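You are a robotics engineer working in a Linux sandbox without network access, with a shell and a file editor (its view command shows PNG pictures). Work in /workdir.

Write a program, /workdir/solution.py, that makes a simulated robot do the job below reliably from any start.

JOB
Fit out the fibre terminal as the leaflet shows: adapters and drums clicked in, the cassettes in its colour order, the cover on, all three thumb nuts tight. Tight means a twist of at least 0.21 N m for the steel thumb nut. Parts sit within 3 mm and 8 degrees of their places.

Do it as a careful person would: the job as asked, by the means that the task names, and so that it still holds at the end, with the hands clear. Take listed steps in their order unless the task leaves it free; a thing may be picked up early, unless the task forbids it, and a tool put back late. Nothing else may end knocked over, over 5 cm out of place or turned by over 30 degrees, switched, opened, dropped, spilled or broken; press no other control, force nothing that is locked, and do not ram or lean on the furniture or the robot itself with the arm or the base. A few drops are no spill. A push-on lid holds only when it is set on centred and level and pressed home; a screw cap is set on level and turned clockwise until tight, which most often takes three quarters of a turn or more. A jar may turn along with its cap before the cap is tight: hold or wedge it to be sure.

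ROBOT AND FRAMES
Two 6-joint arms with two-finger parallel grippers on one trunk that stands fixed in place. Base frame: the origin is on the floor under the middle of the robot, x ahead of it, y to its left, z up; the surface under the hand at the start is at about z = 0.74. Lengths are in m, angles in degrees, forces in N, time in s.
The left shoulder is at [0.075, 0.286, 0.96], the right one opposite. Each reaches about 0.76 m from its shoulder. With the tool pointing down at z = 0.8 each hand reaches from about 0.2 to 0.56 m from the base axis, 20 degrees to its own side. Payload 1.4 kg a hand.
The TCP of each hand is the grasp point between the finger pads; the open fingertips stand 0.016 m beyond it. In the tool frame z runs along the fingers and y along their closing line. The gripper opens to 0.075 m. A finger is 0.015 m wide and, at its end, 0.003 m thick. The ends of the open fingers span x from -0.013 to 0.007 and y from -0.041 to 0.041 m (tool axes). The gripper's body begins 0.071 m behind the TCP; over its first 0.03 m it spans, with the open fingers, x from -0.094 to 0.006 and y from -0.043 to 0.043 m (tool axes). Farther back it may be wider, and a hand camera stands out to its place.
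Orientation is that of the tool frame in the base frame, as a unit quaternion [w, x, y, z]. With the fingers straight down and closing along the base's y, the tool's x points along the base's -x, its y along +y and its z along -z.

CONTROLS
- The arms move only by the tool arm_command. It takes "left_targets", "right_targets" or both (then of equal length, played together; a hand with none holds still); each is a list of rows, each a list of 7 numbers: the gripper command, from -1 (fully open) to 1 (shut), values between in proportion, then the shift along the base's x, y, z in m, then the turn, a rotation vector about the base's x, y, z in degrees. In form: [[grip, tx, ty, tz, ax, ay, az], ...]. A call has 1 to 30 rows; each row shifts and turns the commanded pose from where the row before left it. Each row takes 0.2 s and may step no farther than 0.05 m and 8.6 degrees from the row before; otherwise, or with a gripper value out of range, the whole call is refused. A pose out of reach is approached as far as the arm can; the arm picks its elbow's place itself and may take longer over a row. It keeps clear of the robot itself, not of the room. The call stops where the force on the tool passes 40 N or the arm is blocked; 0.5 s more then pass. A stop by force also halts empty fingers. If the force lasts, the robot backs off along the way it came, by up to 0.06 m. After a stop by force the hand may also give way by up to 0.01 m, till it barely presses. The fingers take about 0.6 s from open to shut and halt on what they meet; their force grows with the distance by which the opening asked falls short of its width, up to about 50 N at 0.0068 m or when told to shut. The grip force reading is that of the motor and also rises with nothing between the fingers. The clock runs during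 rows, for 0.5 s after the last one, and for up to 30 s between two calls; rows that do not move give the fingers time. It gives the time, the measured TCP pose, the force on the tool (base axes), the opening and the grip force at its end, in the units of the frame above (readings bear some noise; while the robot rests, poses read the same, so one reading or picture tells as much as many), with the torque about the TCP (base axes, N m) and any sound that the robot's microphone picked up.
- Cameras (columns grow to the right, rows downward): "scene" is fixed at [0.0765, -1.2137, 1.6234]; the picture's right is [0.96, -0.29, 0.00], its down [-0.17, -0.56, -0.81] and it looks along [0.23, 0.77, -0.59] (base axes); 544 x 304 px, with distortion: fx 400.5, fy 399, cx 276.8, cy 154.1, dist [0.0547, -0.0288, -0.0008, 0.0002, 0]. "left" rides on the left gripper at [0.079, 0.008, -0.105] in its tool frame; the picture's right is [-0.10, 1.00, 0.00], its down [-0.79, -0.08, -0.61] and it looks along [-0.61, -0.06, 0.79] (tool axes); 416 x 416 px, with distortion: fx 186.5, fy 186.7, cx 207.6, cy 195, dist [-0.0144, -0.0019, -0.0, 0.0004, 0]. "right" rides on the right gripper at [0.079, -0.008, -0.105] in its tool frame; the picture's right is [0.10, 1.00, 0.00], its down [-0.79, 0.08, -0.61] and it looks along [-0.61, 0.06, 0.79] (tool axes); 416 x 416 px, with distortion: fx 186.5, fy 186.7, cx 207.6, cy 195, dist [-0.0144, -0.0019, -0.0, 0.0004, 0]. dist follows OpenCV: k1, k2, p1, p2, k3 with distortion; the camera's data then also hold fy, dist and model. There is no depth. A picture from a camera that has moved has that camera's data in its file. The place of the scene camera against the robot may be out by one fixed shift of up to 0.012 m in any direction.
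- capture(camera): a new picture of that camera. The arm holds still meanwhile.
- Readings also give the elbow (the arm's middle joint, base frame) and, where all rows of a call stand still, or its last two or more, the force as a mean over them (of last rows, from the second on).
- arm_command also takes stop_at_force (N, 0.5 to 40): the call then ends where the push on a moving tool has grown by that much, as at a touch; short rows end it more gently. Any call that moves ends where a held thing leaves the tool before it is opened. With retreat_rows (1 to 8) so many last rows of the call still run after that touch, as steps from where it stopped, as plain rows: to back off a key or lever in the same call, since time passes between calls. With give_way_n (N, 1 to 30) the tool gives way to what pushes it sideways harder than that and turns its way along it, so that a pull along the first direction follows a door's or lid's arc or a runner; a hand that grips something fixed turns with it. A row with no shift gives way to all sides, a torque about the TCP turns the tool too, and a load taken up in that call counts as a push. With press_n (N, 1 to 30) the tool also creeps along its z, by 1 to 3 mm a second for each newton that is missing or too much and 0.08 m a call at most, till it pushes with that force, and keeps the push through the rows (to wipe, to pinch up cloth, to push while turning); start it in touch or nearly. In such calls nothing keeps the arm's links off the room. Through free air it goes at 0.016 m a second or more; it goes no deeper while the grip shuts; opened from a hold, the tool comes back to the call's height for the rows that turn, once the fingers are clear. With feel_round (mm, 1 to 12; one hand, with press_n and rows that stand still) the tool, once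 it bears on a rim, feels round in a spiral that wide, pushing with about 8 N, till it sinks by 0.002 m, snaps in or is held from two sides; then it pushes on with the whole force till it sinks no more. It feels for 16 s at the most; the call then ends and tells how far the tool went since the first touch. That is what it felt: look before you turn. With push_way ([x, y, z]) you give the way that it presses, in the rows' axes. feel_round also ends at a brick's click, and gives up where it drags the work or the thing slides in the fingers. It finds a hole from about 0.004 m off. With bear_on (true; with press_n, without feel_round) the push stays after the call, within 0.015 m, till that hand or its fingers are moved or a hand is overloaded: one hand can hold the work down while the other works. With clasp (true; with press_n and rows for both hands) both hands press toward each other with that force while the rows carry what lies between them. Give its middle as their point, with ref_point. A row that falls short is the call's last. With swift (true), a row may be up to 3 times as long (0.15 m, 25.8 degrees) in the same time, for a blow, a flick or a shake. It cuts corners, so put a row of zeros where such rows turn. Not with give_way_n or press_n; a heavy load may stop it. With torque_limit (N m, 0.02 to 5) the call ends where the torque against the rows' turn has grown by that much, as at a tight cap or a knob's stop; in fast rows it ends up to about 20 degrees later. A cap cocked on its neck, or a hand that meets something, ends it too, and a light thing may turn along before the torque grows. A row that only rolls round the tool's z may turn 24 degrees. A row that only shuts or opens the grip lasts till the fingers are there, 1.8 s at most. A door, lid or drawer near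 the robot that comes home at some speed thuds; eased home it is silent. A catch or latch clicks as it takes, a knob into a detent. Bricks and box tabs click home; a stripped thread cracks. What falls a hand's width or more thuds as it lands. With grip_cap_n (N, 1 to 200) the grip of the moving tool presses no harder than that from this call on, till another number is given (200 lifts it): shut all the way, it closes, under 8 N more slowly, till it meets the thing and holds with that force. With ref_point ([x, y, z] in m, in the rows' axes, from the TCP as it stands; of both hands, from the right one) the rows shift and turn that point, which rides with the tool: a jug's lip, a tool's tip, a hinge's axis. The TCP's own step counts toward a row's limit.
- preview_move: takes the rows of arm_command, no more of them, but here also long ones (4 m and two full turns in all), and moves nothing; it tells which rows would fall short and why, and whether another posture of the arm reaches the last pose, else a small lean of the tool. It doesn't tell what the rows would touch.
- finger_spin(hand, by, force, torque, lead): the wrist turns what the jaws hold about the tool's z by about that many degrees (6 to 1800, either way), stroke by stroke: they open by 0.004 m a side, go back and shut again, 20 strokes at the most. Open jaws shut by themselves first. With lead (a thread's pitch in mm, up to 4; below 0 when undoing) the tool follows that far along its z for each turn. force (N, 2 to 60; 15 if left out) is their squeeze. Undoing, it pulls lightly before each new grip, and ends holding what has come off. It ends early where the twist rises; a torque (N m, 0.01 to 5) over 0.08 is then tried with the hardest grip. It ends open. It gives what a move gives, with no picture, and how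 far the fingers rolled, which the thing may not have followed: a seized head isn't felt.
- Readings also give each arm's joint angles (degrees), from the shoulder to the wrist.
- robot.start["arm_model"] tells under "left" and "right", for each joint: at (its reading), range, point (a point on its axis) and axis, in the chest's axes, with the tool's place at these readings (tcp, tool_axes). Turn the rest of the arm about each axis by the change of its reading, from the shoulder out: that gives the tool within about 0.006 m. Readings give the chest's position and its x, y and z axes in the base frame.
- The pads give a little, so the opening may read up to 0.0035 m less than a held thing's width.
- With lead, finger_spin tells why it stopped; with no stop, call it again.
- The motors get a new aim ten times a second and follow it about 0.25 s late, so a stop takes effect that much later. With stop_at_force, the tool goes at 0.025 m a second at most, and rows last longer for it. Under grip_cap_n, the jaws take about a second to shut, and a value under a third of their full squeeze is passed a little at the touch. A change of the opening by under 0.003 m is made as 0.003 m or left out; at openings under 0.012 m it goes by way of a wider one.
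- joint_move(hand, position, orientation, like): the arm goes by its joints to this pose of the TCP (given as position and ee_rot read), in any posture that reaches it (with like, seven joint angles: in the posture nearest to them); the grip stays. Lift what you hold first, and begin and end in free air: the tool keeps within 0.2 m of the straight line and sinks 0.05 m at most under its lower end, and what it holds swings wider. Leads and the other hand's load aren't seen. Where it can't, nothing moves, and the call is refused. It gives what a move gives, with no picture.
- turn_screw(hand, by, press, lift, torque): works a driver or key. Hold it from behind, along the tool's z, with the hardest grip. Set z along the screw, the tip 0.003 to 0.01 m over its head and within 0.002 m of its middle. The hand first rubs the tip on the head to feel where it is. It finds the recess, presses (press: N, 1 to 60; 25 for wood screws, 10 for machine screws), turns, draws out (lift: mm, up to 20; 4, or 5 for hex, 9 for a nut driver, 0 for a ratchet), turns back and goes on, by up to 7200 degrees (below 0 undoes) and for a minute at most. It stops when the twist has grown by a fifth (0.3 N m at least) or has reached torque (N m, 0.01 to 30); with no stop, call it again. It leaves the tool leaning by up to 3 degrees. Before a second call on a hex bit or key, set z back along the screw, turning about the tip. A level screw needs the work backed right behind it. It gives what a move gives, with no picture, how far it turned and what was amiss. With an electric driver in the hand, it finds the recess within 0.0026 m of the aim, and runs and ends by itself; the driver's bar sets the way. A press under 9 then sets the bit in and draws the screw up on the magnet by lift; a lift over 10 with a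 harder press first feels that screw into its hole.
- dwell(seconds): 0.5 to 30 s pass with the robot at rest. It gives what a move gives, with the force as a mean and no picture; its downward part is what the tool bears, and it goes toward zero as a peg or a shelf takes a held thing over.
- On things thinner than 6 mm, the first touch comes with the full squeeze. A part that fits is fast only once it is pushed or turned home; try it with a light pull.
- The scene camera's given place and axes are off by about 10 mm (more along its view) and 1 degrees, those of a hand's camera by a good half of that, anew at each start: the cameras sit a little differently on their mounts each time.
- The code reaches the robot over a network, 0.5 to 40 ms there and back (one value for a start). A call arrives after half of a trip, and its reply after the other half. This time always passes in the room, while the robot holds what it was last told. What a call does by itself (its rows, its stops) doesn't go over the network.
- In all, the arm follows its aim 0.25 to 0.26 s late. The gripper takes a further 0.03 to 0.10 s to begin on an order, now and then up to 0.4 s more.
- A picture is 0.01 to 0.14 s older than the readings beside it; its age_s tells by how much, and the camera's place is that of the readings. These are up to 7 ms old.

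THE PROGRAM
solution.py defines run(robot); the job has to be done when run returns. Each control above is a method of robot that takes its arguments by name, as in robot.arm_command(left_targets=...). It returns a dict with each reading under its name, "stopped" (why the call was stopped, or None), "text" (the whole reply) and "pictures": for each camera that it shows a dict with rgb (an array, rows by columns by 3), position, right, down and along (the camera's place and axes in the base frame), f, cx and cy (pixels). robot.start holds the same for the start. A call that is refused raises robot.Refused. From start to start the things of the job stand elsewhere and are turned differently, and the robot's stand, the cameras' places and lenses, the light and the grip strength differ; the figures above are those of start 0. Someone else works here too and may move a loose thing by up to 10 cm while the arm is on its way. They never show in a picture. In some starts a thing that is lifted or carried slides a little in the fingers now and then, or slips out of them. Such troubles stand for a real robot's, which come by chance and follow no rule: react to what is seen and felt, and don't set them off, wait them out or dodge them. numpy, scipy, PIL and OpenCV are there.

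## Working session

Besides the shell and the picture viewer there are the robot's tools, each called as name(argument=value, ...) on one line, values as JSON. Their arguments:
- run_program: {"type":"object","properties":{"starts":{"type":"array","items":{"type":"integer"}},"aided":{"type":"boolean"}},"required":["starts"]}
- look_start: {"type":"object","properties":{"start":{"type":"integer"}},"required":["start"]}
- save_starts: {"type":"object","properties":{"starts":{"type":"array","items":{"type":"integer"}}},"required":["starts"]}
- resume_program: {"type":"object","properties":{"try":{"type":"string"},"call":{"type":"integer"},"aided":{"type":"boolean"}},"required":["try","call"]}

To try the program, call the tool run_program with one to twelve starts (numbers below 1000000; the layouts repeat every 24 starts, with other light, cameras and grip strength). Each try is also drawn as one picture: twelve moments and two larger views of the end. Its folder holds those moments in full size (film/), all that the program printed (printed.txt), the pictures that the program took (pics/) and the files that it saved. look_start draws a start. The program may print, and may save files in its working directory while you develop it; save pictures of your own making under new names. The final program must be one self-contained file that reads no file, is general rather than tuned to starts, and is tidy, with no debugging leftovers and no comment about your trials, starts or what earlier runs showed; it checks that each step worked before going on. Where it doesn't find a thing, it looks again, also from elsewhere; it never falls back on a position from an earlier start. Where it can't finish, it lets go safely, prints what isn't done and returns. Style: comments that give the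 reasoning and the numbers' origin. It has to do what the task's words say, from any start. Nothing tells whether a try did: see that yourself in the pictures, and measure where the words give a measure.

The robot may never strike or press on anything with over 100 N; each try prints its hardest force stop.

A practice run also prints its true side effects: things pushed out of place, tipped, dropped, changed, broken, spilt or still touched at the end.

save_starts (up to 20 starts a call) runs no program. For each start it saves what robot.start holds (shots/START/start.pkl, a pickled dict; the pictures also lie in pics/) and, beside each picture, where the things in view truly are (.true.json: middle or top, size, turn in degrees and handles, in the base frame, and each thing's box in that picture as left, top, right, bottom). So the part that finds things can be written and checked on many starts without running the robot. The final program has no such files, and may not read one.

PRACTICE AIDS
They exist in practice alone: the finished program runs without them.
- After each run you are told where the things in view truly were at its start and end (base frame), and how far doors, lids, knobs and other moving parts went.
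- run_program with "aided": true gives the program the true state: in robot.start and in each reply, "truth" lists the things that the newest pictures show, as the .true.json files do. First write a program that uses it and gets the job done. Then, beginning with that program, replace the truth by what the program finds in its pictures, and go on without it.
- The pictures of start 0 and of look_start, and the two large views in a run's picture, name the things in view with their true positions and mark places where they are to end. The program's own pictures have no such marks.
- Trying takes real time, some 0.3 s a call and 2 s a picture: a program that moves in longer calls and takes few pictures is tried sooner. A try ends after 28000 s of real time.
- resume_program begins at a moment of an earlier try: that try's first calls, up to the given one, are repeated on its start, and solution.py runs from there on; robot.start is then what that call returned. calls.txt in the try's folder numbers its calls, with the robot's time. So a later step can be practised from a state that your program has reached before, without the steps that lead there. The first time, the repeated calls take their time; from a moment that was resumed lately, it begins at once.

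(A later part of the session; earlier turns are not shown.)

```bash
cd /workdir; sed -n 1,330p src/h_plan.py
```

```text
# ---------------------------------------------------------------- planning
#
# Ways to do a thing are compared by cost. One unit is about what ten degrees of
# tilt, 10 mm less leeway or 1.5 mm less room add to the risk.

STAGING, CLEARING = 5.0, 6.0  # costs of putting a part down on the way, and of moving another aside
SPARE = 7  # leeway that fitting needs: the two arms see a place up to so many mm apart


def effort(arm, hold, tools, spare=0.0):
    """Cost of these tool poses for the arm alone; infinite with less than spare leeway."""
    leeway = np.minimum(arm.leeway(tools), arm.leeway(raised(tools, 45)) + 12) - spare
    cost = abs(hold.tilt - 8) / 10 + 1.5 * hold.rough + np.maximum(20 - leeway, 0) / 10
    return np.where(leeway > 0, cost, np.inf)


def crowding(room):
    return np.where(room > 0, 0.7 * np.maximum(4 - room, 0), np.inf)


def over_stroke(costs):
    """A nut needs strokes of 60 degrees about a heading, and is sooner done with 120."""
    def worst(steps):
        return np.max([np.roll(costs, i, -1) for i in range(-steps, steps + 1)], 0)

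    return np.minimum(worst(2) + 1.5, worst(4))


def pinches(thing, mount):
    """Holds on a fallen part, each with a cost. All have the jaws nearly square to two of its faces.

    The part is let go at another tilt, which turns it towards upright; from there it has
    to right itself, or be taken again. The less it leans and the less it falls, the better;
    well beyond a right angle it only falls back on its head.
    """
    kind, R = thing.kind, thing.lie[:3, :3]
    body = (kind.skin[0] - kind.middle) @ R.T
    centre = apply(thing.lie, kind.middle)[2]
    floor = FLOOR * thing.aboard - thing.pose[2, 3]
    tilts = np.arange(-63, 50, 7)
    turns = pointing(0, tilts * DEG)
    tips = (FINGERTIPS @ turns.transpose(0, 2, 1))[..., 2].min(1)
    hand = hand_points(WIDEST, mount)
    hand = hand[hand[:, 2] < 0]
    least = tips - ((hand @ turns.transpose(0, 2, 1))[..., 2] - 4 - 0.04 * np.linalg.norm(hand - TIP[:3, 3], axis=1)).min(1)
    for heading in range(0, 360, 10):
        across = rot(2, heading * DEG)[:, 1]
        faces = abs(across @ R)
        skew = np.arccos(min(max(np.hypot(*faces[:2]), faces[2]) if kind.round else faces.max(), 1)) / DEG
        width = np.ptp(body @ across) + 1
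        if skew > 22 or width > 64:
            continue
        for tilt, depth in itertools.product((-24, -12, 0, 12, 24, 36, 46), (7, 1)):
            hold = Hold(width, max(centre - depth, floor + 0.5), tilt, [heading])
            hold.slack = np.clip(width - 6, 4, 11)
            part = inverse(hold.poses[0]) @ thing.lie
            lean = np.arccos(np.clip(turns[:, 2] @ part[:3, 2], -1, 1)) / DEG
            hang = np.maximum(tips - (apply(part, kind.skin[0]) @ turns[:, 2].T).min(0), 0)
            costs = lean / 12 + 5 * (lean > 106) + np.maximum(least - hang, 0) / 12 + abs(tilts - 8) / 40
            i = costs.argmin()
            hold.release = Hold(width, max(least[i], hang[i]) + 2, tilts[i], kind.holds[0].headings / DEG)
            yield hold, costs[i] + skew / 8 + (depth < 5)


class Job(Handling):
    """Decides, again after every action, what brings the leaflet's next step nearer."""

    def __init__(self, robot):
        super().__init__(robot)
        self.steps = leaflet_steps()
        self.fitters = {}  # kinds that only these arms can get hold of
        self.errand = None  # a part that the housing has made way for, and the housing as it stood
        self.refusal = robot.Refused
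        self.leniency = defaultdict(int)  # degrees of tilt beyond a kind's steepest, where nothing else helps
        self.misfits = defaultdict(int)  # failed fittings by seat, arm and hold, where the housing now stands
        self.searches = 0
        self.unrest, self.chance = 0, np.random.default_rng(0)

    def varied(self, costs):
        """After setbacks the costs get a random share, so that the same attempt is not repeated."""
        return costs + 0.8 * min(self.unrest, 4) * self.chance.random(np.shape(costs))

    def open_steps(self):
        steps = [[seat for seat in step if not seat.fast] for step in self.steps]
        return [step for step in steps if step]

    # ---- grips

    def rated(self, arm, tools, opening, costs, own=None, ignored=()):
        """These costs with those of the hand's surroundings, and the loose things in its way."""
        costs, good, blockers = costs.copy(), np.flatnonzero(np.isfinite(costs)), defaultdict(list)
        movable = [thing for thing in self.loose if thing is not own and thing not in ignored]
        room = self.clearance(arm, tools[good], opening, self.obstacles(*movable, *ignored), own)
        good, room = good[room > 0], room[room > 0]
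        costs[np.setdiff1d(np.arange(len(costs)), good)] = np.inf
        for thing in movable:
            if len(good) and apart(tools[good], thing.pose).min() < thing.kind.radius + 150:
                free = self.clearance(arm, tools[good], opening, [thing], own)
                room = np.where(free > 0, np.minimum(room, free), room)
                for i in good[free <= 0]:
                    blockers[i].append(thing)
                    costs[i] += CLEARING
        costs[good] += crowding(room)
        return costs, blockers

    def grips(self, holds, pose, gape, own=None, spare=0.0, strokes=False, ignored=()):
        """The best grip for each arm and hold on a part at this pose, the cheapest first."""
        found = []
        for arm, hold in itertools.product(self.arms, holds):
            tools = pose @ hold.poses
            costs = effort(arm, hold, tools, spare)
            costs, blockers = self.rated(arm, tools, min(hold.width + gape, WIDEST), costs, own, ignored)
            costs = over_stroke(costs) if strokes else costs
            costs = self.varied(costs + abs(backward(arm.shoulder, tools)[0][:, 5]) / (120 * DEG))
            i = costs.argmin()
            if np.isfinite(costs[i]):
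                found.append(Grip(costs[i], arm, hold, hold.headings[i], blockers[i]))
        return sorted(found, key=lambda grip: grip.cost)

    def picks(self, thing):
        if not thing.fallen:
            return self.grips(thing.kind.holds, thing.pose, GAPE, thing)
        costs = dict(pinches(thing, self.arms[0].mount))
        picks = [grip._replace(cost=grip.cost / 2 + costs[grip.hold]) for grip in self.grips(costs, thing.pose, GAPE, thing)]
        return sorted(picks, key=lambda grip: grip.cost)[:4]

    def fitting_holds(self, kind):
        return [hold for hold in kind.holds if not hold.rough and hold.tilt <= kind.steepest + self.leniency[kind]]

    def fits(self, seat):
        fits = self.grips(self.fitting_holds(seat.kind), self.place_of(seat, 0), RELEASE,
                          spare=SPARE, strokes=seat.kind is NUT, ignored=[seat.thing])
        tried = [(fit, self.misfits[seat, fit.arm, fit.hold]) for fit in fits]
        return sorted((fit._replace(cost=fit.cost + 2.5 * n) for fit, n in tried if n < 3), key=lambda fit: fit.cost)

    # ---- moving parts about

    def free_spots(self, thing, keep_clear=()):
        """Poses on the table with room for a part, and a cost for being tight or far."""
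        kind = thing.kind
        yaws = [0] if kind.round else np.arange(0, 180, 22.5) * DEG
        spots = flat(*mesh(np.arange(self.table[0][0] + 30, 640, 25), span(620, 25), yaws))
        spots = spots[self.on_table(kind, spots) > (-20 if kind is COVER else 15)]
        for old in thing.former + [thing.pose] * (not thing.held):
            spots = spots[(apart(spots, old) > 30) | (abs(wrapped(yaw_of(spots) - yaw_of(old), np.pi)) * (not kind.round) > 15 * DEG)]
        room = np.full(len(spots), 80.0)
        for other in self.obstacles(thing) + list(keep_clear):
            room = np.minimum(room, other.gap(kind, spots))
            spots, room = spots[room > 14], room[room > 14]
        return spots, self.varied(np.maximum(45 - room, 0) / 12 + apart(spots, thing.pose) / 400)

    def best_spot(self, thing, picks, fits, keep_clear=()):
        """The cheapest (cost, pick, pose) to put a part down so that one of the fits can follow, or
        at least so that their arm can fetch it. Without fits, either arm should be able to."""
        spots, base = self.free_spots(thing, keep_clear)
        own = [fit.arm for fit in fits] or self.arms
        nexts = [(fit.arm, fit.hold, fit.cost) for fit in fits]
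        nexts += [(arm, hold, 2 * STAGING * bool(fits)) for arm in set(own) for hold in thing.kind.holds[1:len(TILTS)]]
        efforts, checked = {}, {}

        def hoped(arm, hold):
            if (arm, hold) not in efforts:
                efforts[arm, hold] = effort(arm, hold, spots[:, None] @ hold.poses, spare=8)
            return efforts[arm, hold].min(1)

        def actual(arm, hold, i):
            if (arm, hold, i) not in checked:
                tools, opening = spots[i] @ hold.poses, hold.width + GAPE + 4
                costs, blockers = self.rated(arm, tools, opening, efforts[arm, hold][i], thing, [thing])
                costs[list(blockers)] = np.inf
                checked[arm, hold, i] = costs.min(), hold.headings[costs.argmin()]
            return checked[arm, hold, i]

        # Reach alone gives a least cost for all at once; the room for the hand is checked from the best on.
        firsts = np.array([pick.cost + base + hoped(pick.arm, pick.hold.release) for pick in picks])
        seconds = np.array([extra + hoped(arm, hold) for arm, hold, extra in nexts])
        best = (np.inf, None, None)
        for _ in range(600 if len(spots) else 0):
            totals = firsts.min(0) + seconds.min(0)
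            i = totals.argmin()
            if totals[i] >= best[0] - 0.3:
                break
            a, b = firsts[:, i].argmin(), seconds[:, i].argmin()
            cost, heading = actual(picks[a].arm, picks[a].hold.release, i)
            firsts[a, i] = picks[a].cost + base[i] + cost
            seconds[b, i] = nexts[b][2] + actual(*nexts[b][:2], i)[0]
            if firsts[a, i] + seconds[b, i] < best[0]:
                best = (firsts[a, i] + seconds[b, i], picks[a], spots[i] @ flat(0, 0, heading))
        return best

    def best_rake(self, thing):
        """The cheapest (cost, arm, tool, shift, blockers) to draw a part towards an arm."""
        kind, options = thing.kind, []
        # A part that is higher than it is wide may tip, so it is only raked when it is far off.
        far = min(apart(thing.pose, frame(arm.shoulder)) for arm in self.arms) > 560
        for arm in self.arms if far or kind.height < 2 * kind.half.min() else ():
            home = (arm.shoulder - thing.pose[:3, 3]) * [1, 1, 0]
            heading, distance = np.arctan2(-home[1], -home[0]), np.linalg.norm(home)
            points = apply(thing.pose, kind.handles)
            point = points[np.argmax(points @ home)]
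            yaw, tilt, roll = mesh(heading + span(20, 20) * DEG, np.arange(10, 59, 8) * DEG, span(84, 28) * DEG)
            tools = frame(R=pointing(yaw, tilt, roll)) @ inverse(TIP)
            tools = moved(tools, point - np.outer(tip_height(tools), UP))
            for turn, length in itertools.product(span(60, 20) * DEG, (45, 90, 135)):
                shift = rot(2, turn) @ home * length / distance
                gain = min(distance - np.linalg.norm(home - shift), distance - 480)
                swept = self.trail(thing, point, shift)
                hit = [t for t in self.obstacles(thing) if t.gap(kind, swept).min() < min(8, t.gap(kind, swept[:1])[0] - 2)]
                edge = self.on_table(kind, swept)
                if gain < 15 or not set(hit) <= set(self.loose) or edge.min() < min(10, edge[0] - 4):
                    continue
                leeway = np.minimum(arm.leeway(tools), arm.leeway(moved(tools, shift)))
                costs = np.where(leeway > 0, tilt / DEG / 15 + np.maximum(15 - leeway, 0) / 8, np.inf)
                costs[np.argsort(costs)[12:]] = np.inf
                blockers = defaultdict(list)
                for share in (0, 0.5, 1):
                    costs, more = self.rated(arm, raised(moved(tools, share * shift), 4), SHUT, costs, ignored=[thing])
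                    for i, things in more.items():
                        blockers[i] += things
                i = costs.argmin()
                cost = costs[i] + CLEARING * len(hit) + max(40 - edge[-1], 0) / 10 - gain / 25
                options.append((self.varied(cost), arm, tools[i], shift, hit + blockers[i]))
        return min(options, key=lambda option: option[0], default=(np.inf,) * 5)

    @staticmethod
    def trail(thing, point, shift):
        """Poses of a part that is drawn by a point: it trails behind like a cart."""
        poses, count = [thing.pose], int(np.linalg.norm(shift) / 9)
        for _ in range(count):
            lever = (point - poses[-1][:3, 3]) * [1, 1, 0]
            turn = np.cross(lever, shift / count)[2] / (lever @ lever + 0.6 * thing.kind.radius ** 2)
            poses.append(frame(point + shift / count) @ flat(0, 0, turn) @ frame(-point) @ poses[-1])
            point = point + shift / count
        return np.array(poses)

    def transfer(self, thing, fits=(), keep_clear=(), waiting=()):
        """One action towards having the part at a better place. Those waiting for that
        are not moved for it in turn."""
        waiting = {thing, *waiting}
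        picks = [pick for pick in self.picks(thing) if not waiting & set(pick.blockers)]
        cost, pick, spot = self.best_spot(thing, picks, fits, keep_clear) if picks else (np.inf, None, None)
        if pick and not pick.blockers:
            DEV('PLAN stage', thing.kind.name, pick.arm.name, pick.hold.tilt, DEV.xyw(thing.pose), '->', DEV.xyw(spot), cost)  #dbg
            thing.former.append(thing.pose)
            self.errand = self.errand if self.errand and self.errand[0].kind is not thing.kind else None
            self.take(thing, pick)
            return self.put(pick.arm, spot)
        if picks and not pick and fits and not {pick.arm for pick in picks} & {fit.arm for fit in fits}:
            # There is no room to pass it over, so the housing comes to an arm that can take it.
            self.fitters[thing.kind] = {pick.arm for pick in picks}
            return self.relocate()
        if thing.aboard:  # the housing is brought to where a capsule could be fitted at that place
            thing.former.append(thing.pose)
            if len(thing.former) > 2:
                self.disbelieve(thing, "cannot be got hold of")
            x, y, _ = (inverse(self.housing.pose) @ thing.pose)[:3, 3]
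            return self.relocate(steps=[[Seat("fallen part", CAPSULE, x, y, RIM, RIM)]])
        cost, arm, tool, shift, blockers = self.best_rake(thing)
        if np.isfinite(cost) and not blockers and (thing.fallen or thing.pose[2, 3] < 2):
            DEV('PLAN rake', thing.kind.name, arm.name, DEV.xyw(thing.pose), shift, DEV.xyw(tool)[4], cost)  #dbg
            return self.rake(thing, arm, tool, shift)
        blockers = pick.blockers if pick else [t for t in blockers if t not in waiting] if np.isfinite(cost) else []
        if blockers:
            way = [Thing(thing.kind, moved(thing.pose, share * (0 if pick else shift))) for share in (0, 0.5, 1)]
            return self.transfer(blockers[0], (), [*keep_clear, *way], waiting)
        home = (min(SHOULDERS.values(), key=lambda s: abs(s[1] - thing.pose[1, 3])) - thing.pose[:3, 3]) * [1, 1, 0]
        way = [Thing(thing.kind, moved(thing.pose, home * length / np.linalg.norm(home))) for length in (0, 60, 120, 180)]
        if min(t.gap(HOUSING, self.housing.pose[None])[0] for t in way) > 70:
            self.disbelieve(thing, "is out of reach")
        self.errand = (thing, Thing(HOUSING, self.housing.pose))
        self.relocate(away_from=way)

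    # ---- moving the housing

    def seat_costs(self, seat, poses):
        """Cost of fitting a seat with the housing at each pose, with leeway to spare."""
        seats = list(itertools.chain(*self.steps))
        seats = seats[:seats.index(seat)] if seat in seats else []
        around_it = [Thing(HOUSING, np.eye(4))] + [Thing(other.kind, other.pose) for other in seats]
        best = np.full(len(poses), np.inf)
        for arm, hold in itertools.product(self.fitters.get(seat.kind, self.arms), self.fitting_holds(seat.kind)):
            tools = seat.pose @ hold.poses
            crowded = crowding(self.clearance(arm, tools, hold.width + RELEASE, around_it) - 0.3)
            # A part on the other arm's side has to be passed over, which for the cover takes much room.
            if all(t.pose[1, 3] * arm.side < -130 for t in self.loose if t.kind is seat.kind):
                crowded += STAGING * (3 if seat.kind is COVER else 0.7)
            near = np.flatnonzero(apart(poses @ seat.pose, frame(arm.shoulder)) < 540 + 3.5 * hold.tilt)
            for part in np.array_split(near, len(near) // 500 + 1):
                costs = np.full((len(part), len(tools)), np.inf)
                usable = np.isfinite(crowded)
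                costs[:, usable] = effort(arm, hold, poses[part, None] @ tools[usable], 2 * SPARE) + crowded[usable]
                best[part] = np.minimum(best[part], (over_stroke(costs) if seat.kind is NUT else costs).min(1))
        return best

    def housing_paths(self):
        """Cheapest ways (mm) to slide the housing to the poses of a grid about its own."""
        x, y, yaw = *self.housing.pose[:2, 3], yaw_of(self.housing.pose)
        xs, ys, yaws = x + span(200, 16), y + span(340, 20), yaw + np.arange(36) * 10 * DEG
        poses = flat(*np.meshgrid(xs, ys, yaws, indexing="ij"))
        toll = np.where(self.on_table(HOUSING, poses) > -15, 1.0, np.inf)
        for thing in self.fixtures + self.loose:
            now = thing.gap(HOUSING, self.housing.pose[None])[0]
            # The footprint repeats after half a turn.
            room = np.stack([thing.gap(HOUSING, row[:, :18].reshape(-1, 4, 4)).reshape(-1, 18) for row in poses])
            room = np.tile(room, 2)
            fixed = thing in self.fixtures
            price = np.inf if fixed else 25 if thing.kind is COVER else 6  # of moving it out of the way
            risk = np.maximum(30 - room, 0) / 30 + fixed * (np.maximum(20 - room, 0) / 4) ** 2
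            toll += np.where(room < min(8 if fixed else 18, now - 1), price, risk)
        index = np.arange(toll.size).reshape(toll.shape)
        padded = np.pad(np.pad(index, ((1, 1), (1, 1), (0, 0)), "edge"), ((0, 0), (0, 0), (1, 1)), "wrap")
        links = []
        for i, j, k in itertools.product(range(3), repeat=3):
            to = padded[i:i + len(xs), j:j + len(ys), k:k + len(yaws)]
            cost = (1 + np.linalg.norm(np.multiply([i - 1, j - 1, k - 1], [16, 20, 26]))) * toll.ravel()[to]
            good = np.isfinite(cost + toll) & (to != index)
            links.append(np.c_[cost[good], index[good], to[good]])
        cost, a, b = np.vstack(links).T
        start = index[len(xs) // 2, len(ys) // 2, 0]
        lengths, before = csgraph.dijkstra(csr_matrix((cost, (a, b)), (toll.size,) * 2), indices=start, return_predecessors=True)
        return poses.reshape(-1, 4, 4), lengths, before

    def choose_place(self, poses, lengths, away_from, steps):
        """The pose for the housing that serves the most of the steps to come, soonest."""
        nodes = np.argsort(lengths)[:np.isfinite(lengths).sum()]
        nodes = np.r_[nodes[:6000], nodes[6000::5]]
        if away_from:
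            room = np.min([thing.gap(HOUSING, poses[nodes]) for thing in away_from], 0)
```

```bash
cd /workdir; sed -n 331,620p src/h_plan.py
```

```text
            nodes = nodes[room > np.clip(room[0] + 40, 30, 75)]
        for old in self.housing.former:
            nodes = nodes[misplaced(poses[nodes], old) > 18]
        if len(steps) > 1 and steps[-2][0].kind is COVER:  # with the cover on, the walls cannot be held
            steps = steps[:-2] + [steps[-2] + steps[-1]]
        scores, alive = self.varied(lengths[nodes] / 80), np.arange(len(nodes))
        for n, step in enumerate(steps):
            if not len(alive):
                break
            costs = np.array([self.seat_costs(seat, poses[nodes[alive]]) for seat in step])
            served = np.isfinite(costs).all(0)
            if n == 0 and not away_from:
                in_part = np.isfinite(costs).any(0) & (step[0].kind is not COVER)
                scores[alive] += np.where(served, 0, np.where(in_part, 10, np.inf))
            alive = alive[served]
            scores[alive] += costs[:, served].mean(0) / 4 - 2
        scores[alive] -= 4
        if not np.isfinite(scores).any():
            self.fitters.clear()
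            for kind in {seat.kind for seat in steps[0] if not away_from}:
                self.leniency[kind] += 7
            raise Trouble("there is no better place for the housing")
        DEV('PLAN place', DEV.xyw(self.housing.pose), '->', DEV.xyw(poses[nodes[scores.argmin()]]), lengths[nodes[scores.argmin()]], 'all' * (scores.argmin() in alive), len(nodes))  #dbg
        return nodes[scores.argmin()]

    def relocate(self, away_from=None, steps=None):
        """Slide the housing to a better place, clearing the way and changing grips as needed."""
        self.housing.former.append(self.housing.pose)
        self.misfits.clear()
        poses, lengths, before = self.housing_paths()
        node = self.choose_place(poses, lengths, away_from, steps or self.open_steps())
        path = [node]
        while before[path[0]] >= 0:
            path.insert(0, before[path[0]])
        path = poses[path]
        lane = [Thing(HOUSING, pose) for pose in path[::2]] + [Thing(HOUSING, path[-1])]
        for _ in range(16):
            path = path[misplaced(path, self.housing.pose).argmin():]
            ahead = np.array([self.housing.pose, *path[min(1, len(path) - 1):]])
            self.find_lost()
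            hit = [t for t in self.loose if t.gap(HOUSING, ahead).min() < min(14, t.gap(HOUSING, ahead[:1])[0] - 2)]
            if not hit:
                grip, count = self.best_slide(ahead)
                hit = grip.blockers
            if hit:
                self.transfer(hit[0], keep_clear=lane, waiting=[self.housing])
            else:
                DEV('PLAN slide', grip.arm.name, grip.hold.tilt, count, len(ahead))  #dbg
                self.slide(grip, ahead[:count])
                if count == len(ahead):
                    return

    def best_slide(self, path):
        """The grip on the housing that serves best along the path, and for how many of its poses."""
        options = []
        for arm, hold in itertools.product(self.arms, BY_HANDLE if self.covered else HOUSING.holds):
            for heading, pose in zip(hold.headings, hold.poses):
                tools = path @ pose
                inside = [t for t in self.obstacles() if t.seat or t.aboard or t is self.housing]
                room = self.clearance(arm, tools[:1], hold.width + 20, inside)
                costs = effort(arm, hold, tools, spare=8) + crowding(room)
                count = int(np.isfinite(costs).cumprod().sum())
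                if count > 1:
                    costs, blockers = self.rated(arm, tools[:count], hold.width + 20, costs[:count], ignored=inside)
                    count = int(np.isfinite(costs).cumprod().sum())
                    count = min([i for i in blockers if i > 1] + [count])
                if count > 1:
                    # A pull or push through the middle turns the housing least against the pads.
                    way = (path[count - 1] - path[0])[:2, 3]
                    lever = (tools[0] - path[0])[:2, 3]
                    skew = abs(lever[0] * way[1] - lever[1] * way[0]) / (np.linalg.norm(way) + 40)
                    cost = self.varied(costs[:count].mean() + skew / 50 + 8 * (1 - count / len(path)))
                    options.append((Grip(cost, arm, hold, heading, blockers[0] + blockers[1]), count))
        if not options:
            raise Trouble("the housing cannot be held")
        return min(options, key=lambda option: option[0].cost)

    # ---- missing parts

    def find_lost(self):
        if self.housing_in_doubt:
            self.seek_housing(self.nearest_arm(self.housing.pose[:3, 3]))
            self.housing_in_doubt = False
        if self.lost:
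            thing, self.lost = self.lost, None
            self.look_for(thing.kind, thing.pose[:3, 3] * [1, 1, 0])

    def look_for(self, kind, place):
        """Look round a place for a part, standing or else fallen."""
        arm, shots, known = self.nearest_arm(place), [], sum(t.kind is kind for t in self.things)
        for turn in (0, 60, -60):
            shots.append(self.look_at(arm, place, 245, turn))
            self.take_stock(shots[-1:])
            if sum(t.kind is kind for t in self.things) > known:
                return self.tumbled.discard(kind)
        pose = None if kind is COVER else self.hunt(kind, place, shots)
        if pose is not None:
            self.enter(kind, pose)

    def enter(self, kind, pose):
        """Take note of a part that has been found after a fall. It may have fallen onto its seat."""
        thing, middle = Thing(kind, levelled(pose)), apply(pose, kind.middle)
        self.things.append(thing)
        self.tumbled.discard(kind)
        upright = pose[2, 2] > np.cos(15 * DEG)
        for seat in self.open_steps()[0]:
            x, y, z = apply(inverse(self.place_of(seat, 0)), middle) - kind.middle
            square = kind.round or abs(wrapped(yaw_of(pose) - yaw_of(self.housing.pose), np.pi)) < 8 * DEG
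            if seat.kind is kind and not seat.thing and upright and square and np.hypot(x, y) < 3.5 and z < seat.depth + 4:
                return self.assign(seat, thing)
        thing.aboard = bool(HOUSING.beyond(self.housing.pose, middle) < 0)
        if thing.aboard or not upright:
            thing.pose = flat(*middle[:2], yaw_of(pose), apply(pose, kind.skin[0])[:, 2].max() - kind.height)
            thing.lie = inverse(thing.pose) @ pose

    def search(self, kind):
        """Look over the whole table for a part, and closer where something odd shows.
        After each third search in vain the housing is moved, as it may hide the part."""
        shots, known = self.survey(), len(self.things)
        self.take_stock(shots)
        if len(self.things) == known and kind is not COVER:
            for point in self.suspects(self.clues(shots, kind), np.r_[np.mean(self.table, 0), 0], 640, 4):
                if len(self.things) == known:
                    self.look_for(kind, point * [1, 1, 0])
        if len(self.things) == known:
            self.searches += 1
            if self.searches % 3 == 0:
                self.mirages = []
                rear = apply(self.housing.pose, HOUSING.corners)[:, 0].max()
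                self.relocate(away_from=[Thing(NUT, flat(rear, self.housing.pose[1, 3]))])
            raise Trouble(f"the {kind.name} is not to be seen")

    # ---- the job

    def advance(self, seats):
        """One action for these seats, which may be fitted in any order."""
        self.find_lost()
        for thing in self.things:
            if thing.fallen:
                return self.transfer(thing)
        for seat in seats:
            if seat.thing:
                return self.secure(seat)
        if self.errand:
            wanted, place = self.errand
            near = [t for t in self.loose if t.kind is wanted.kind and apart(t.pose, wanted.pose) < 200]
            if near:
                return self.transfer(min(near, key=lambda t: apart(t.pose, wanted.pose)), keep_clear=[place])
            self.errand = None
        if seats[0].kind is COVER:  # once it is on, the housing is twice as high and hard to move
            if NUT in self.missing:
                return self.search(NUT)
            margin = [Thing(HOUSING, moved(self.housing.pose, 35 * way)) for way in circle(4)]
            for thing in (thing for thing in self.loose if thing.kind is NUT):
                if self.housing.gap(NUT, thing.pose[None])[0] < 35 or not self.picks(thing):
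                    return self.transfer(thing, keep_clear=margin)
        options, stray = [], []
        picks = {thing: self.picks(thing) for thing in self.loose if any(seat.kind is thing.kind for seat in seats)}
        if not picks:
            return self.search(seats[0].kind)
        for order, seat in enumerate(seats):
            fits = self.fits(seat)
            if seat.kind is COVER and not all(self.fits(nut) for nut in self.steps[-1]):
                continue
            for thing in picks:
                if thing.kind is seat.kind and fits:
                    stray.append((not picks[thing], fits[0].cost, thing, fits))
                    options += [(pick.cost + fit.cost + 0.3 * order, thing, pick, seat, fit, fits)
                                for pick, fit in itertools.product(picks[thing], fits)
                                if pick.arm is fit.arm and pick.hold is fit.hold]
        if not stray:
            return self.relocate()
        if not options:
            return self.transfer(*min(stray, key=lambda option: option[:2])[2:])
        cost, thing, pick, seat, fit, fits = min(options, key=lambda option: option[0])
        if cost > 7 and self.best_spot(thing, picks[thing], fits)[0] + STAGING < cost:
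            return self.transfer(thing, fits)
        blockers = pick.blockers + fit.blockers
        if set(blockers) - {thing}:
            return self.transfer((set(blockers) - {thing}).pop(), keep_clear=[self.housing, thing], waiting=[thing])
        DEV('PLAN fit', seat.name, pick.arm.name, pick.hold.tilt, pick.cost, fit.cost)  #dbg
        self.take(thing, pick)
        self.misfits[seat, fit.arm, fit.hold] += 1
        (self.start_thread if seat.kind is NUT else self.fit)(seat, fit)
        self.misfits.clear()

    def secure(self, seat):
        """Press home a part that is on its seat but has not clicked or is not right down."""
        if seat.kind is NUT:
            fits = [fit for fit in self.fits(seat) if not fit.blockers]
            return self.screw(seat, fits[0]) if fits else self.relocate()
        options = []
        for arm in self.arms:
            yaw, tilt = mesh(np.arange(0, 360, 15) * DEG, np.array([0, 8, 16, 24]) * DEG)
            tools = frame(R=pointing(yaw, tilt)) @ inverse(TIP)
            tools = seat.pose @ moved(tools, seat.kind.button - np.outer(tip_height(tools), UP))
            world = self.housing.pose @ tools
            costs = np.where(arm.leeway(world) > 0, tilt / DEG / 10 + np.maximum(20 - arm.leeway(world), 0) / 10, np.inf)
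            costs = self.varied(self.rated(arm, raised(world, 3), SHUT, costs, ignored=[seat.thing])[0])
            options.append((costs.min(), arm, tools[costs.argmin()]))
        cost, arm, tool = min(options, key=lambda option: option[0])
        if not np.isfinite(cost):
            return self.relocate()
        seat.tries += 1
        clicked = self.poke(seat, arm, tool)
        # A part that is right down and has borne the hardest push twice cannot click any more.
        seat.fast = seat.fast and (clicked or seat.tries > 1)

    def recover(self):
        """Put down whatever is held. What is caught stays where it is, or it would lift the housing."""
        for arm in (arm for arm in self.arms if not arm.thing and arm.asked == SHUT):
            arm.jaws(arm.opening + GAPE)  # they may have caught something
        for arm in (arm for arm in self.arms if arm.thing):
            if arm.opening < arm.hold.width - 7:
                self.dropped(arm)
            thing, seat, self.engaged = arm.thing, self.engaged, None
            if arm.load[2, 3] < OVER_POSTS - 10:
                start = arm.goal = arm.tool
                with contextlib.suppress(Stopped):
                    arm.line(raised(start, 17))
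                DEV('test lift', arm.tool[2, 3] - start[2, 3])  #dbg
                if arm.tool[2, 3] - start[2, 3] < 7:
                    arm.line(start)
                    self.let_go(arm, seat)
                    return None if seat else self.lose_sight(thing, tumbled=True)
            spot = self.best_spot(thing, [Grip(0, arm, arm.hold, 0, [])], ())[2]
            self.put(arm, self.taken_from if spot is None else spot)

    def get_bearings(self):
        """Map the table and all that is loose on it, with a second round if something is missing."""
        if self.table:
            self.seek_housing(self.nearest_arm(self.housing.pose[:3, 3]))
        else:
            self.calibrate()
        shots = self.survey()
        self.things = [thing for thing in self.things if thing not in self.loose or thing.fallen]
        self.map_table(shots)
        self.take_stock(shots)
        if self.missing:
            self.take_stock(self.survey())

    def attempt(self, action):
        """Whether the action went through without a setback."""
        try:
            action()
            return True
        except (Trouble, self.refusal) as trouble:
            print("Setback:", trouble)
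            DEV('TROUBLE', trouble)  #dbg
            self.unrest += 1
            return False
        except Exception:  #dbg
            DEV.crash()  #dbg
            self.unrest += 1  #dbg

    def work(self):
        """Go on till all is done, or till 30 actions in a row have brought no part home."""
        if not any(self.attempt(self.get_bearings) for _ in range(3)):
            return
        idle, done = 0, 0
        while self.open_steps() and idle < 30:
            if self.attempt(self.recover):
                # When nothing has worked for long, the map itself may be wrong.
                stale = idle in (12, 22) and self.unrest > 8
                self.attempt(self.get_bearings if stale else lambda: self.advance(self.open_steps()[0]))
            count = sum(seat.fast for step in self.steps for seat in step)
            idle, self.unrest = idle + 1, self.unrest + 0.5 * (idle > 6)
            if count > done:
                idle, done, self.unrest, self.housing.former = 0, count, 0, []

    def finish(self):
        """Leave nothing in the hands, and both of them clear of the work."""
        any(self.attempt(self.recover) for _ in range(3))
        for arm in self.arms:
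            any(self.attempt(lambda: self.park(arm)) for _ in range(2))


def run(robot):
    robot = DEV.watch(robot)  #dbg
    job = Job(robot)
    DEV.job(job)  #dbg
    try:
        job.work()
    finally:
        job.finish()
    left = [seat.name for step in job.open_steps() for seat in step]
    print("Not done: " + ", ".join(left) if left else "The terminal is fitted out.")
    DEV.save()  #dbg
```

```bash
cd /workdir; cat src/f_bench.py
```

```text
# --------------------------------------------------------------- the bench

CROSSING = 112  # least height of a hand between places: the handle of the fitted cover is 90 high
SURE = 0.57  # true sightings of a part from close by score over 0.6, chance fits under 0.55


def misplaced(A, B):
    """How far the housing's corners lie apart at two poses, or at one and each of many."""
    return np.linalg.norm(apply(A, HOUSING.corners) - apply(B, HOUSING.corners), axis=-1).max(-1)


class Thing:
    """A part, at a pose on the bench or on its seat in the housing, or a fixture.

    The pose of a fallen part is an upright stand-in with the same middle and top.
    """

    def __init__(self, kind, pose):
        self.kind, self.pose, self.seat = kind, pose, None
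        self.held = False
        self.former = []  # poses that it was moved away from
        self.lie = None  # of a fallen part: its true pose in the stand-in's axes
        self.aboard = False  # whether it has fallen into the housing

    @property
    def fallen(self):
        return self.lie is not None

    @property
    def place(self):
        """Its true pose, whichever way up it lies."""
        return self.pose @ self.lie if self.fallen else self.pose

    def gap(self, kind, poses):
        """Room in plan view between this thing and one of that kind at each pose, up to 80 mm."""
        room = np.minimum(self.kind.beyond(self.pose, poses[:, :3, 3]) - kind.radius, 80)
        near = room < 80
        inside = room[near] + kind.radius - kind.half.min()
        room[near] = np.minimum(kind.beyond(poses[near], apply(self.pose, self.kind.outline)).min(-1), inside)
        return np.minimum(room, 80)


class Bench:
    """What is known of the work place, and how the cameras find it out."""

    def __init__(self, robot):
        self.arms = [Arm(robot, name) for name in SHOULDERS]
        self.housing = Thing(HOUSING, flat(540, 0))  # only where to look first
        self.things = []
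        self.mirages = []  # things that a closer look did not find
        self.tumbled = set()  # kinds of which the missing part may lie any way up
        self.fixtures = [Thing(TRUNK, np.eye(4))]
        self.strip = self.leaflet = self.table = None
        self.parked = set()
        self.surveys = 0

    @property
    def loose(self):
        return [thing for thing in self.things if not (thing.seat or thing.held or thing.aboard)]

    @property
    def missing(self):
        return [kind for kind in KINDS if sum(thing.kind is kind for thing in self.things) < kind.count]

    def set_housing(self, pose):
        for thing in self.things:
            if thing.seat or thing.aboard:
                thing.pose = pose @ (thing.seat.pose if thing.seat else inverse(self.housing.pose) @ thing.pose)
        self.housing.pose = pose

    def assign(self, seat, thing):
        seat.thing, seat.fast, seat.tries = thing, False, 0
        thing.seat, thing.pose = seat, self.housing.pose @ seat.pose

    def forget(self, thing):
        self.things.remove(thing)
        if thing.seat:
            thing.seat.thing, thing.seat.fast = None, False

    def obstacles(self, *but):
        return [t for t in [self.housing] + self.things + self.fixtures if t not in but and not t.held]

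    def screens(self, *but):
        """Things that may hide others from a camera."""
        return [(t.kind.shape, t.place) for t in self.things if t not in but and not t.held and t.kind is not COVER]

    def on_table(self, kind, poses):
        """How far the footprint lies inside the table's edges at each pose."""
        corners = apply(poses, kind.outline if kind.round else kind.corners)[..., :2]
        return np.minimum(corners - self.table[0], self.table[1] - corners).min((-1, -2))

    def clearance(self, arm, poses, opening, obstacles, own=None, lean=0.04):
        """The least room round the hand at each pose, beyond a margin, up to 8 mm.

        The margin is 1.5 mm at the fingertips and grows with the distance from
        them, for a tool that leans two degrees more than it should. If the hand comes
        for a part of its own, nothing else may be between the jaws or hide it from the camera;
        but to get at one that has fallen into the housing, the fingers may even brush the walls.
        """
        points = hand_points(opening, arm.mount)
        solid = len(points)
        if own and not own.aboard:
            jaws = np.transpose(mesh((-5, 5), span(opening / 2, 4), [10]))
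            points = np.vstack([points, jaws, np.linspace((0, 0, -8), arm.mount[:3, 3], 16)])
        margin = (-1.5 if own and own.aboard else 1.5) + lean * np.linalg.norm(points - TIP[:3, 3], axis=1)
        world = apply(poses, points)
        room = np.where(points[:, 2] < 0, world[..., 2], np.inf)
        for thing in obstacles:
            hull = thing.kind.hull
            if len(poses) and apart(poses, thing.pose).min() < hull.radius + 200:
                local = apply(inverse(thing.place), world)
                near = ((local > hull.low - 15) & (local < hull.high + 15)).all(-1)
                near[:, solid:] &= thing is not own
                room[near] = np.minimum(room[near], hull.distance(local[near]))
        return np.minimum((room - margin).min(1), 8)

    # ---- moving a camera about

    def look(self, arm):
        return arm.look([(t.kind.hull if t.kind is COVER else t.kind.shape, t.place) for t in self.obstacles()])

    def travel(self, arm, goal, opening=None):
        """Take one hand to a pose, with the other out of its way."""
        for other in self.arms:
            if other is not arm:
                self.park(other)
        self.parked.discard(arm)
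        # At the crossing height the leaflet has leant 40 mm back from its foot.
        fence = apply(self.leaflet.pose, LEAFLET.outline)[:, 0].min() + 20 if self.leaflet else np.inf
        arm.cross(goal, CROSSING, fence, opening)

    def park(self, arm):
        if arm not in self.parked:
            arm.cross(frame([270, 420 * arm.side, 230], pointing(25 * DEG * arm.side, 0)), CROSSING, np.inf)
            self.parked.add(arm)

    def vantages(self, arm, target, distances):
        """Poses that show the target from these distances, 16 degrees from the tool's z,
        in the half of the picture that the fingers leave free; also their tilts and rolls."""
        heading = np.arctan2(*(target - arm.shoulder)[1::-1])
        yaw, tilt, roll, distance = mesh(heading + span(30, 30) * DEG, np.arange(0, 41, 8) * DEG,
                                         span(90, 30) * DEG, distances)
        R = pointing(yaw, tilt, roll)
        sight = arm.mount[:3, 3] + np.outer(distance, [-np.sin(16 * DEG), 0, np.cos(16 * DEG)])
        poses = frame(target - np.einsum("nij,nj->ni", R, sight), R)
        good = (arm.leeway(poses) > 5) & (poses[:, 2, 3] > CROSSING) & (poses[:, 1, 3] * arm.side > -170)
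        good[good] = self.clearance(arm, raised(poses[good], -25), WIDEST, self.obstacles()) > 5
        return poses[good], tilt[good], roll[good]

    def look_at(self, arm, target, distance, turn=0.0):
        """A picture of the target from as steeply above as may be, with a roll near turn (degrees)."""
        poses, tilt, roll = self.vantages(arm, np.asarray(target, float), np.multiply(distance, [1, 1.2, 1.5, 1.9]))
        if not len(poses):
            raise Trouble(f"the {arm.name} camera cannot get a view")
        far = np.linalg.norm(poses[:, :3, 3] - target, axis=1)
        best = poses[np.argmin(tilt / DEG + 0.25 * abs(roll / DEG - turn) + 0.15 * far)]
        self.travel(arm, best, None if arm.thing else WIDEST)
        return self.look(arm)

    def nearest_arm(self, point):
        return min(self.arms, key=lambda arm: abs(arm.shoulder[1] - point[1]) + 80 * (arm in self.parked))

    # ---- the housing, and the arms' errors

    @property
    def covered(self):
        return any(thing.seat and thing.kind is COVER for thing in self.things)

    def sight_housing(self, shot, reach, others=()):
        """The housing as this picture shows it near where it is expected, or None."""
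        # The cover dims the housing's own edges, so under it the coloured parts are fitted too.
        # In milky reflections as few as 0.4 of all edges are then found, and 0.3 by chance.
        dimmed = 0.16 * (self.covered or any(thing.held and thing.kind is COVER for thing in self.things))
        inside = [thing for thing in self.things if dimmed and thing.seat and (thing.seat.fast or thing.kind is COVER)]
        shape = assembly(*(thing.seat for thing in inside))
        others = self.screens(*inside) + list(others)
        best = (None, 0)
        for reach in sorted({reach, 25}):
            pose, share = refind_housing(shot, self.housing.pose, reach, others, shape=shape)
            DEV.fit(shot, 'closed' if self.covered else 'housing', pose, share)  #dbg
            DEV('housing', DEV.six(step_to(self.housing.pose, pose)), share)  #dbg
            # A fit that barely moves the housing needs less evidence than one that does.
            moved_by = misplaced(pose, self.housing.pose)
            level = not self.table or (abs(pose[2, 3]) < 12 and pose[2, 2] > np.cos(3 * DEG))
            merit = level * (share + dimmed - (0.54 if moved_by < 7 else 0.63))
            best = max(best, (pose, merit), key=lambda result: result[1])
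            if merit > 0.14 + dimmed / 2:
                break
        return best[0]

    def seek_housing(self, arm):
        """Look for the housing from one place after another; the picture and its pose in it."""
        for dx, dy, turn in ((0, 0, 0), (0, 0, -60), (-70, 50, 30), (70, -50, -30), (-70, -70, 0), (70, 70, 60)):
            shot = self.look_at(arm, self.housing.pose[:3, 3] + [dx, dy, 0], 360, turn * arm.side)
            pose = self.sight_housing(shot, 25)
            pose = find_housing(shot) if pose is None else pose
            if pose is not None:
                self.set_housing(levelled(pose))
                return shot, pose
        raise Trouble("the housing is not to be seen")

    def calibrate(self):
        """Find each arm's joint offsets from views of the housing in very different postures."""
        sightings = []
        for arm in self.arms:
            shot = Shot(arm.robot.start["pictures"][arm.name], arm)
            arm.balance = arm.balance * shot.white_balance()
            arm.find_fingers([shot])
        for arm in self.arms:
            shot, pose = self.seek_housing(arm)
            own = [(shot, inverse(shot.pose) @ pose)]
            poses = self.vantages(arm, self.housing.pose[:3, 3], (270, 350))[0]
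            angles = backward(arm.shoulder, poses)[0] * [3, 2, 2, 1.5, 1.5, 0.5]  # by their usual ranges
            chosen = [np.linalg.norm(angles - angles.mean(0), axis=1).argmax()]
            while len(chosen) < 7:
                chosen.append(np.linalg.norm(angles[:, None] - angles[chosen], axis=2).min(1).argmax())
            for i in sorted(chosen, key=lambda i: angles[i, 5] * arm.side):
                self.fit_arms(sightings + own)
                self.travel(arm, poses[i])
                shot = self.look(arm)
                pose = self.sight_housing(shot, 25)
                pose = find_housing(shot) if pose is None else pose
                if pose is not None:
                    own.append((shot, inverse(shot.pose) @ pose))
            arm.find_fingers([shot for shot, _ in own])
            sightings += own
        self.fit_arms(sightings)

    def fit_arms(self, sightings):
        """Joint offsets, camera leans and the housing's place that best explain the sightings.

        A sighting is good to about 1 mm and 0.25 degrees, and one far off counts for little.
        Offsets are expected within 3 degrees, a camera's lean about the fingertips within 0.4.
        """
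        def unpack(x):
            for arm, part in zip(self.arms, x[3:].reshape(2, 9)):
                arm.offsets, arm.lean = part[:6], part[6:]
            return flat(*x[:3])

        def misses(x):
            housing = unpack(x)
            steps = [step_to(housing, shot.arm.true_pose(shot.q) @ shot.arm.mount @ seen) for shot, seen in sightings]
            steps = np.array(steps) / np.repeat([1, 0.25 * DEG], 3)
            size = (steps ** 2).mean(1, keepdims=True) / 6 + 1e-9
            steps *= np.sqrt(np.log1p(size) / size)
            return np.r_[steps.ravel(), x[3:] / np.tile(np.repeat([3, 0.4], [6, 3]) * DEG, 2)]

        x = np.concatenate([self.housing.pose[:2, 3], [yaw_of(self.housing.pose)]]
                           + [np.r_[arm.offsets, arm.lean] for arm in self.arms])
        result = least_squares(misses, x, x_scale=np.r_[100, 100, np.ones(19)], method="lm", xtol=1e-4, ftol=1e-4)
        self.set_housing(unpack(result.x))
        DEV('fit_arms', len(sightings), result.x[:2], result.x[2:] / DEG, 'rms', np.sqrt((result.fun[:-18].reshape(-1, 6) ** 2).mean(1)))  #dbg

    # ---- the table and the loose parts

    def survey(self):
        """Pictures of the whole table. Each further survey takes them from other places."""
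        x, y, turn = ((0, 0, 0), (-50, 70, 60), (50, -60, -60), (0, 110, -30))[self.surveys % 4]
        self.surveys += 1
        places = ((500, 130), (340, 130), (340, 400), (500, 400), (660, 400), (660, 130))
        return [self.look_at(arm, [a + x, (b + y) * arm.side, 0], 330, turn)
                for arm in sorted(self.arms, key=lambda arm: arm in self.parked) for a, b in places]

    def map_table(self, shots):
        """Find the table's edges, the dark strip and the leaflet, steep views counting most."""
        xs, ys = np.arange(150, 1000, 3), np.arange(-800, 800, 3)

        def level(z):
            return np.stack(np.broadcast_arrays(xs[:, None], ys, z), -1)

        def share(colour, z):
            grid, votes, weights = level(z), 0, 1e-4
            for shot in shots:
                way = shot.pose[:3, 3] - grid
                weight = shot.shows(grid) * (way[..., 2] / np.linalg.norm(way, axis=-1)) ** 8
                votes = votes + weight * shot.sample(shot.pixels(grid), shot.colours[colour].astype(np.float32))
                weights = weights + weight
            return votes / weights

        bare = share("table", 0)
        front = xs[np.argmax(bare[:, abs(ys) < 450].mean(1) > 0.5)]
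        sides = ys[bare[(xs > front) & (xs < front + 450)].mean(0) > 0.5]
        self.table = [[front, sides.min()], [front + 640, sides.max()]]
        # The strip lies along the front edge, and the leaflet stands at the back. Unlike
        # the black parts, the strip is narrow; and nowhere along it does the table show.
        depth = (xs[:, None] - front) * (ys > sides.min() + 20) * (ys < sides.max() - 20)
        depth = depth * (HOUSING.beyond(self.housing.pose, level(0)) > 15)
        flanks = np.roll(bare, 6, 0) * np.roll(bare, -6, 0)
        narrow = share("black", STRIP.height) * (0.3 + flanks) + 0.5 * share("green", 17) - 1.5 * bare
        narrow = np.where((depth > 30) & (depth < 130), narrow, -1)
        self.strip = Thing(STRIP, best_oblong(narrow, xs, ys, STRIP.half - [0, 2], (6, 12), 90 + span(4, 1)))
        taken = (1 - 2 * bare) * (depth > 390) * (depth < 640)
        self.leaflet = Thing(LEAFLET, best_oblong(taken, xs, ys, LEAFLET.half - [5, 0], (0, 20), -90 + span(12, 1.5)))
        self.fixtures[1:] = [self.strip, self.leaflet]
        DEV('table', np.ravel(self.table), 'strip', DEV.xyw(self.strip.pose), 'leaflet', DEV.xyw(self.leaflet.pose))  #dbg

    def rests(self, kind, pose):
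        """How a part at about this pose may be lying: as it is or, if it is an adapter,
        flat on the table, flat across the strip, or leaning on the strip's end."""
        along, across, _ = (inverse(self.strip.pose) @ pose)[:3, 3]
        past_end = abs(along) - STRIP.half[0]
        if kind not in (SINGLE, TWIN) or abs(across) > 20 or past_end > 25:
            return [pose]
        square = yaw_of(pose) + wrapped(yaw_of(self.strip.pose) - yaw_of(pose), np.pi)
        rests = [flat(*pose[:2, 3], yaw, STRIP.height) for yaw in (yaw_of(pose), square) if past_end < 10]
        if past_end > -15:
            outward = np.sign(along * np.cos(square - yaw_of(self.strip.pose)))
            rests += [flat(*pose[:2, 3], square, 6) @ frame(R=rot(1, outward * tilt * DEG)) for tilt in (16, 25)]
        return rests + [levelled(pose)] * bool(past_end > 0)

    def sight(self, shot, kind, pose, reach, others, akin=True):
        """A loose part's pose in a picture, within reach of a guess, and how sure that is (up to 1).

        It is sought by its colours and, as glare may bleach them, then by its edges.
        """
        poses = around(pose, span(reach, max(2, reach / 10)), [0] if kind.round else span(reach / 2, 3))
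        found = self.sight_at(shot, kind, best_painted(shot, kind, poses, others, akin)[0], others, akin)
        if found[1] < SURE and reach > 5:
            pose = poses[shot.scan(kind.shape, poses, others).argmax()]
            found = max(found, self.sight_at(shot, kind, pose, others, akin), key=lambda result: result[1])
        return found

    def sight_at(self, shot, kind, pose, others, akin):
        results = []
        for rest in self.rests(kind, pose):
            level = rest[2, 2] > np.cos(8 * DEG)
            rest = slid_along_view(shot, pose, step_to(pose, rest))
            poses = around(rest, span(4, max(1, kind.radius / 80)), [0] if kind.round else span(min(8, 400 / kind.radius), 1.5))
            found, share = shot.search(kind.shape, poses, STANDING if level else LEANING, others)
            match = paint_match(shot, kind, found[None], others, akin)[0][0]
            DEV.fit(shot, kind.name, found, share, f'm{match:.2f}')  #dbg
            # The fit may have drifted along the view, and a round part's turn means nothing.
            found = slid_along_view(shot, found, np.r_[found[:3, :3].T @ UP * (rest - found)[2, 3], 0, 0, 0])
            found = frame(found[:3, 3], rest[:3, :3]) if kind.round else levelled(found, rest[2, 3]) if level else found
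            # Edges and colours should agree, but very good edges will do alone. The cover's are faint.
            share += 0.15 * (kind is COVER)
            results.append((found, np.clip(match + 0.1, share - 0.3, share) + 0.05 * level))
        return max(results, key=lambda result: result[1])

    def take_stock(self, shots):
        """Add the parts that these pictures show and that are not yet known.

        A true part shows in most of the pictures that have its place in view, though up to
        30 mm elsewhere; steep views count most.
        """
        def weight(shot, pose):
            return (1 + (apart(shot.pose, pose) / shot.pose[2, 3]) ** 2) ** -2

        def namesakes(pose):
            near = [min(spots[shot], key=lambda s: apart(s[1], pose), default=None) for shot in shots]
            return [(shot, s) for shot, s in zip(shots, near) if s and apart(s[1], pose) < 30]

        def support(pose):
            votes = {shot: match for shot, (match, _) in namesakes(pose)}
            views = [shot for shot in shots if shot in votes or paint_match(shot, kind, pose[None], screens)[1][0]]
            return np.average([votes.get(shot, 0) for shot in views] + [0], weights=[weight(s, pose) for s in views] + [0.1])

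        def claim(pose):
            for shot, taken in namesakes(pose):
                spots[shot] = [s for s in spots[shot] if s is not taken]

        def trust(pose):
            return 0.6 ** sum(t.kind is kind and apart(t.pose, pose) < 20 for t in self.mirages)

        # Upside down, a small part has much the same colours, so it is left to a closer search.
        for kind in (kind for kind in self.missing if kind not in self.tumbled or kind.radius > 40):
            known = [thing for thing in self.things if thing.kind is kind]
            screens = self.screens(*known) + [(HOUSING.shape, self.housing.pose)]
            spots = {shot: spot(shot, kind, 0, screens) for shot in shots}
            for thing in known:
                claim(thing.pose)
            found = []
            while len(found) < kind.count - len(known) + 2:
                rated = [(support(pose) * match ** 0.5 * trust(pose), weight(shot, pose), shot, pose)
                         for shot in shots for match, pose in spots[shot] if self.is_vacant(kind, pose)]
                score, _, shot, pose = max(rated, key=lambda r: r[0] * r[1] ** 0.3, default=(0, 0, 0, 0))
                if score < 0.25:
                    break
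                claim(pose)
                pose, sureness = self.sight(shot, kind, pose, 4, screens, akin=False)
                DEV.stock(kind, score, pose, sureness)  #dbg
                found += [(score * sureness, pose)] if sureness > 0.42 else []
            for _, pose in sorted(found, key=lambda f: -f[0]):
                if kind in self.missing and self.is_vacant(kind, pose):
                    self.things.append(Thing(kind, pose))

    def is_vacant(self, kind, pose):
        """Whether a part could lie here: on the table, and not in something else."""
        others = [t for t in self.obstacles() if t is not self.strip or kind not in (SINGLE, TWIN)]
        return self.on_table(kind, pose) > -15 and all(
            t.gap(kind, pose[None])[0] > -7 - kind.radius / 8 and t.kind.beyond(t.pose, pose[:3, 3]) > 6 for t in others)

    # ---- fallen parts

    def clues(self, shots, kind, but=None):
        """The first picture that shows the housing places it, and the others are brought into agreement."""
        sightings = [(shot, self.sight_housing(shot, 15)) for shot in shots if shot.shows(self.housing.pose[None, :3, 3])[0]]
        for i, (shot, pose) in enumerate(sighting for sighting in sightings if sighting[1] is not None):
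            self.set_housing(self.housing.pose if i else levelled(pose))
            shot.pose, shot.tool = self.housing.pose @ inverse(pose) @ [shot.pose, shot.tool]
        return [Clues(shot, kind, self.obstacles(but)) for shot in shots]

    def suspects(self, clues, place, reach, count):
        """Points within reach of a place where a fallen part may be, the likeliest first."""
        kind = clues[0].kind
        points = np.transpose(mesh(span(reach, 4), span(reach, 4), (8, 16, 26, 38, 52, 68, 84))) + place
        points = points[(points[:, :2] > self.table[0]).all(1) & (points[:, :2] < self.table[1]).all(1)]
        points = points[(points[:, 2] < 20) | (HOUSING.beyond(self.housing.pose, points) < 8)]
        points = points[LEAFLET.beyond(self.leaflet.pose, points) > -20]
        votes, views = np.sum([clue.votes(points) for clue in clues], 0)
        scores, found = votes / (views + 1) - points[:, 2] / 1500, []
        for mirage in (thing for thing in self.mirages if thing.kind is kind and thing.fallen):
            scores[apart(frame(points), mirage.pose) < 15] *= 0.6
        while len(found) < count and scores.max(initial=0) > 0.1:
            found.append(points[scores.argmax()])
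            DEV('suspect', found[-1], scores.max())  #dbg
            scores[np.linalg.norm((points - found[-1]) * [1, 1, 0.4], axis=1) < 8 + kind.radius] = 0
        return found

    def hunt(self, kind, place, shots):
        """The pose of a fallen part in pictures of a place from three sides, or None.

        Steel hardly stands out from the housing, but round parts are quick to try at many places.
        True finds are more than 0.5 sure in the two better pictures, chance fits less.
        """
        clues = self.clues(shots, kind)
        points = self.suspects(clues, place, 140, 14 if kind.round else 3)
        if not points:
            return None
        pose = best_lie(clues, points, all_attitudes(kind), max(6, 0.4 * kind.radius), self.housing.pose)
        DEV('lie', kind.name, DEV.xyw(pose), [round(float(clue.sureness(pose)), 2) for clue in clues])  #dbg
        return pose if np.mean(sorted(clue.sureness(pose) for clue in clues)[1:]) > 0.5 else None

    def sight_fallen(self, shot, thing, reach):
        """Like sight, for the stand-in of a fallen part."""
        clue, = self.clues([shot], thing.kind, thing)
        lie, offsets = thing.place, span(reach - 4, 10)
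        middle = apply(lie, thing.kind.middle)
        pose = best_lie([clue], middle + patch(offsets, offsets, 0), [lie[:3, :3]], 6, self.housing.pose)
        return moved(thing.pose, apply(pose, thing.kind.middle) - middle), clue.sureness(pose) + 0.12
```

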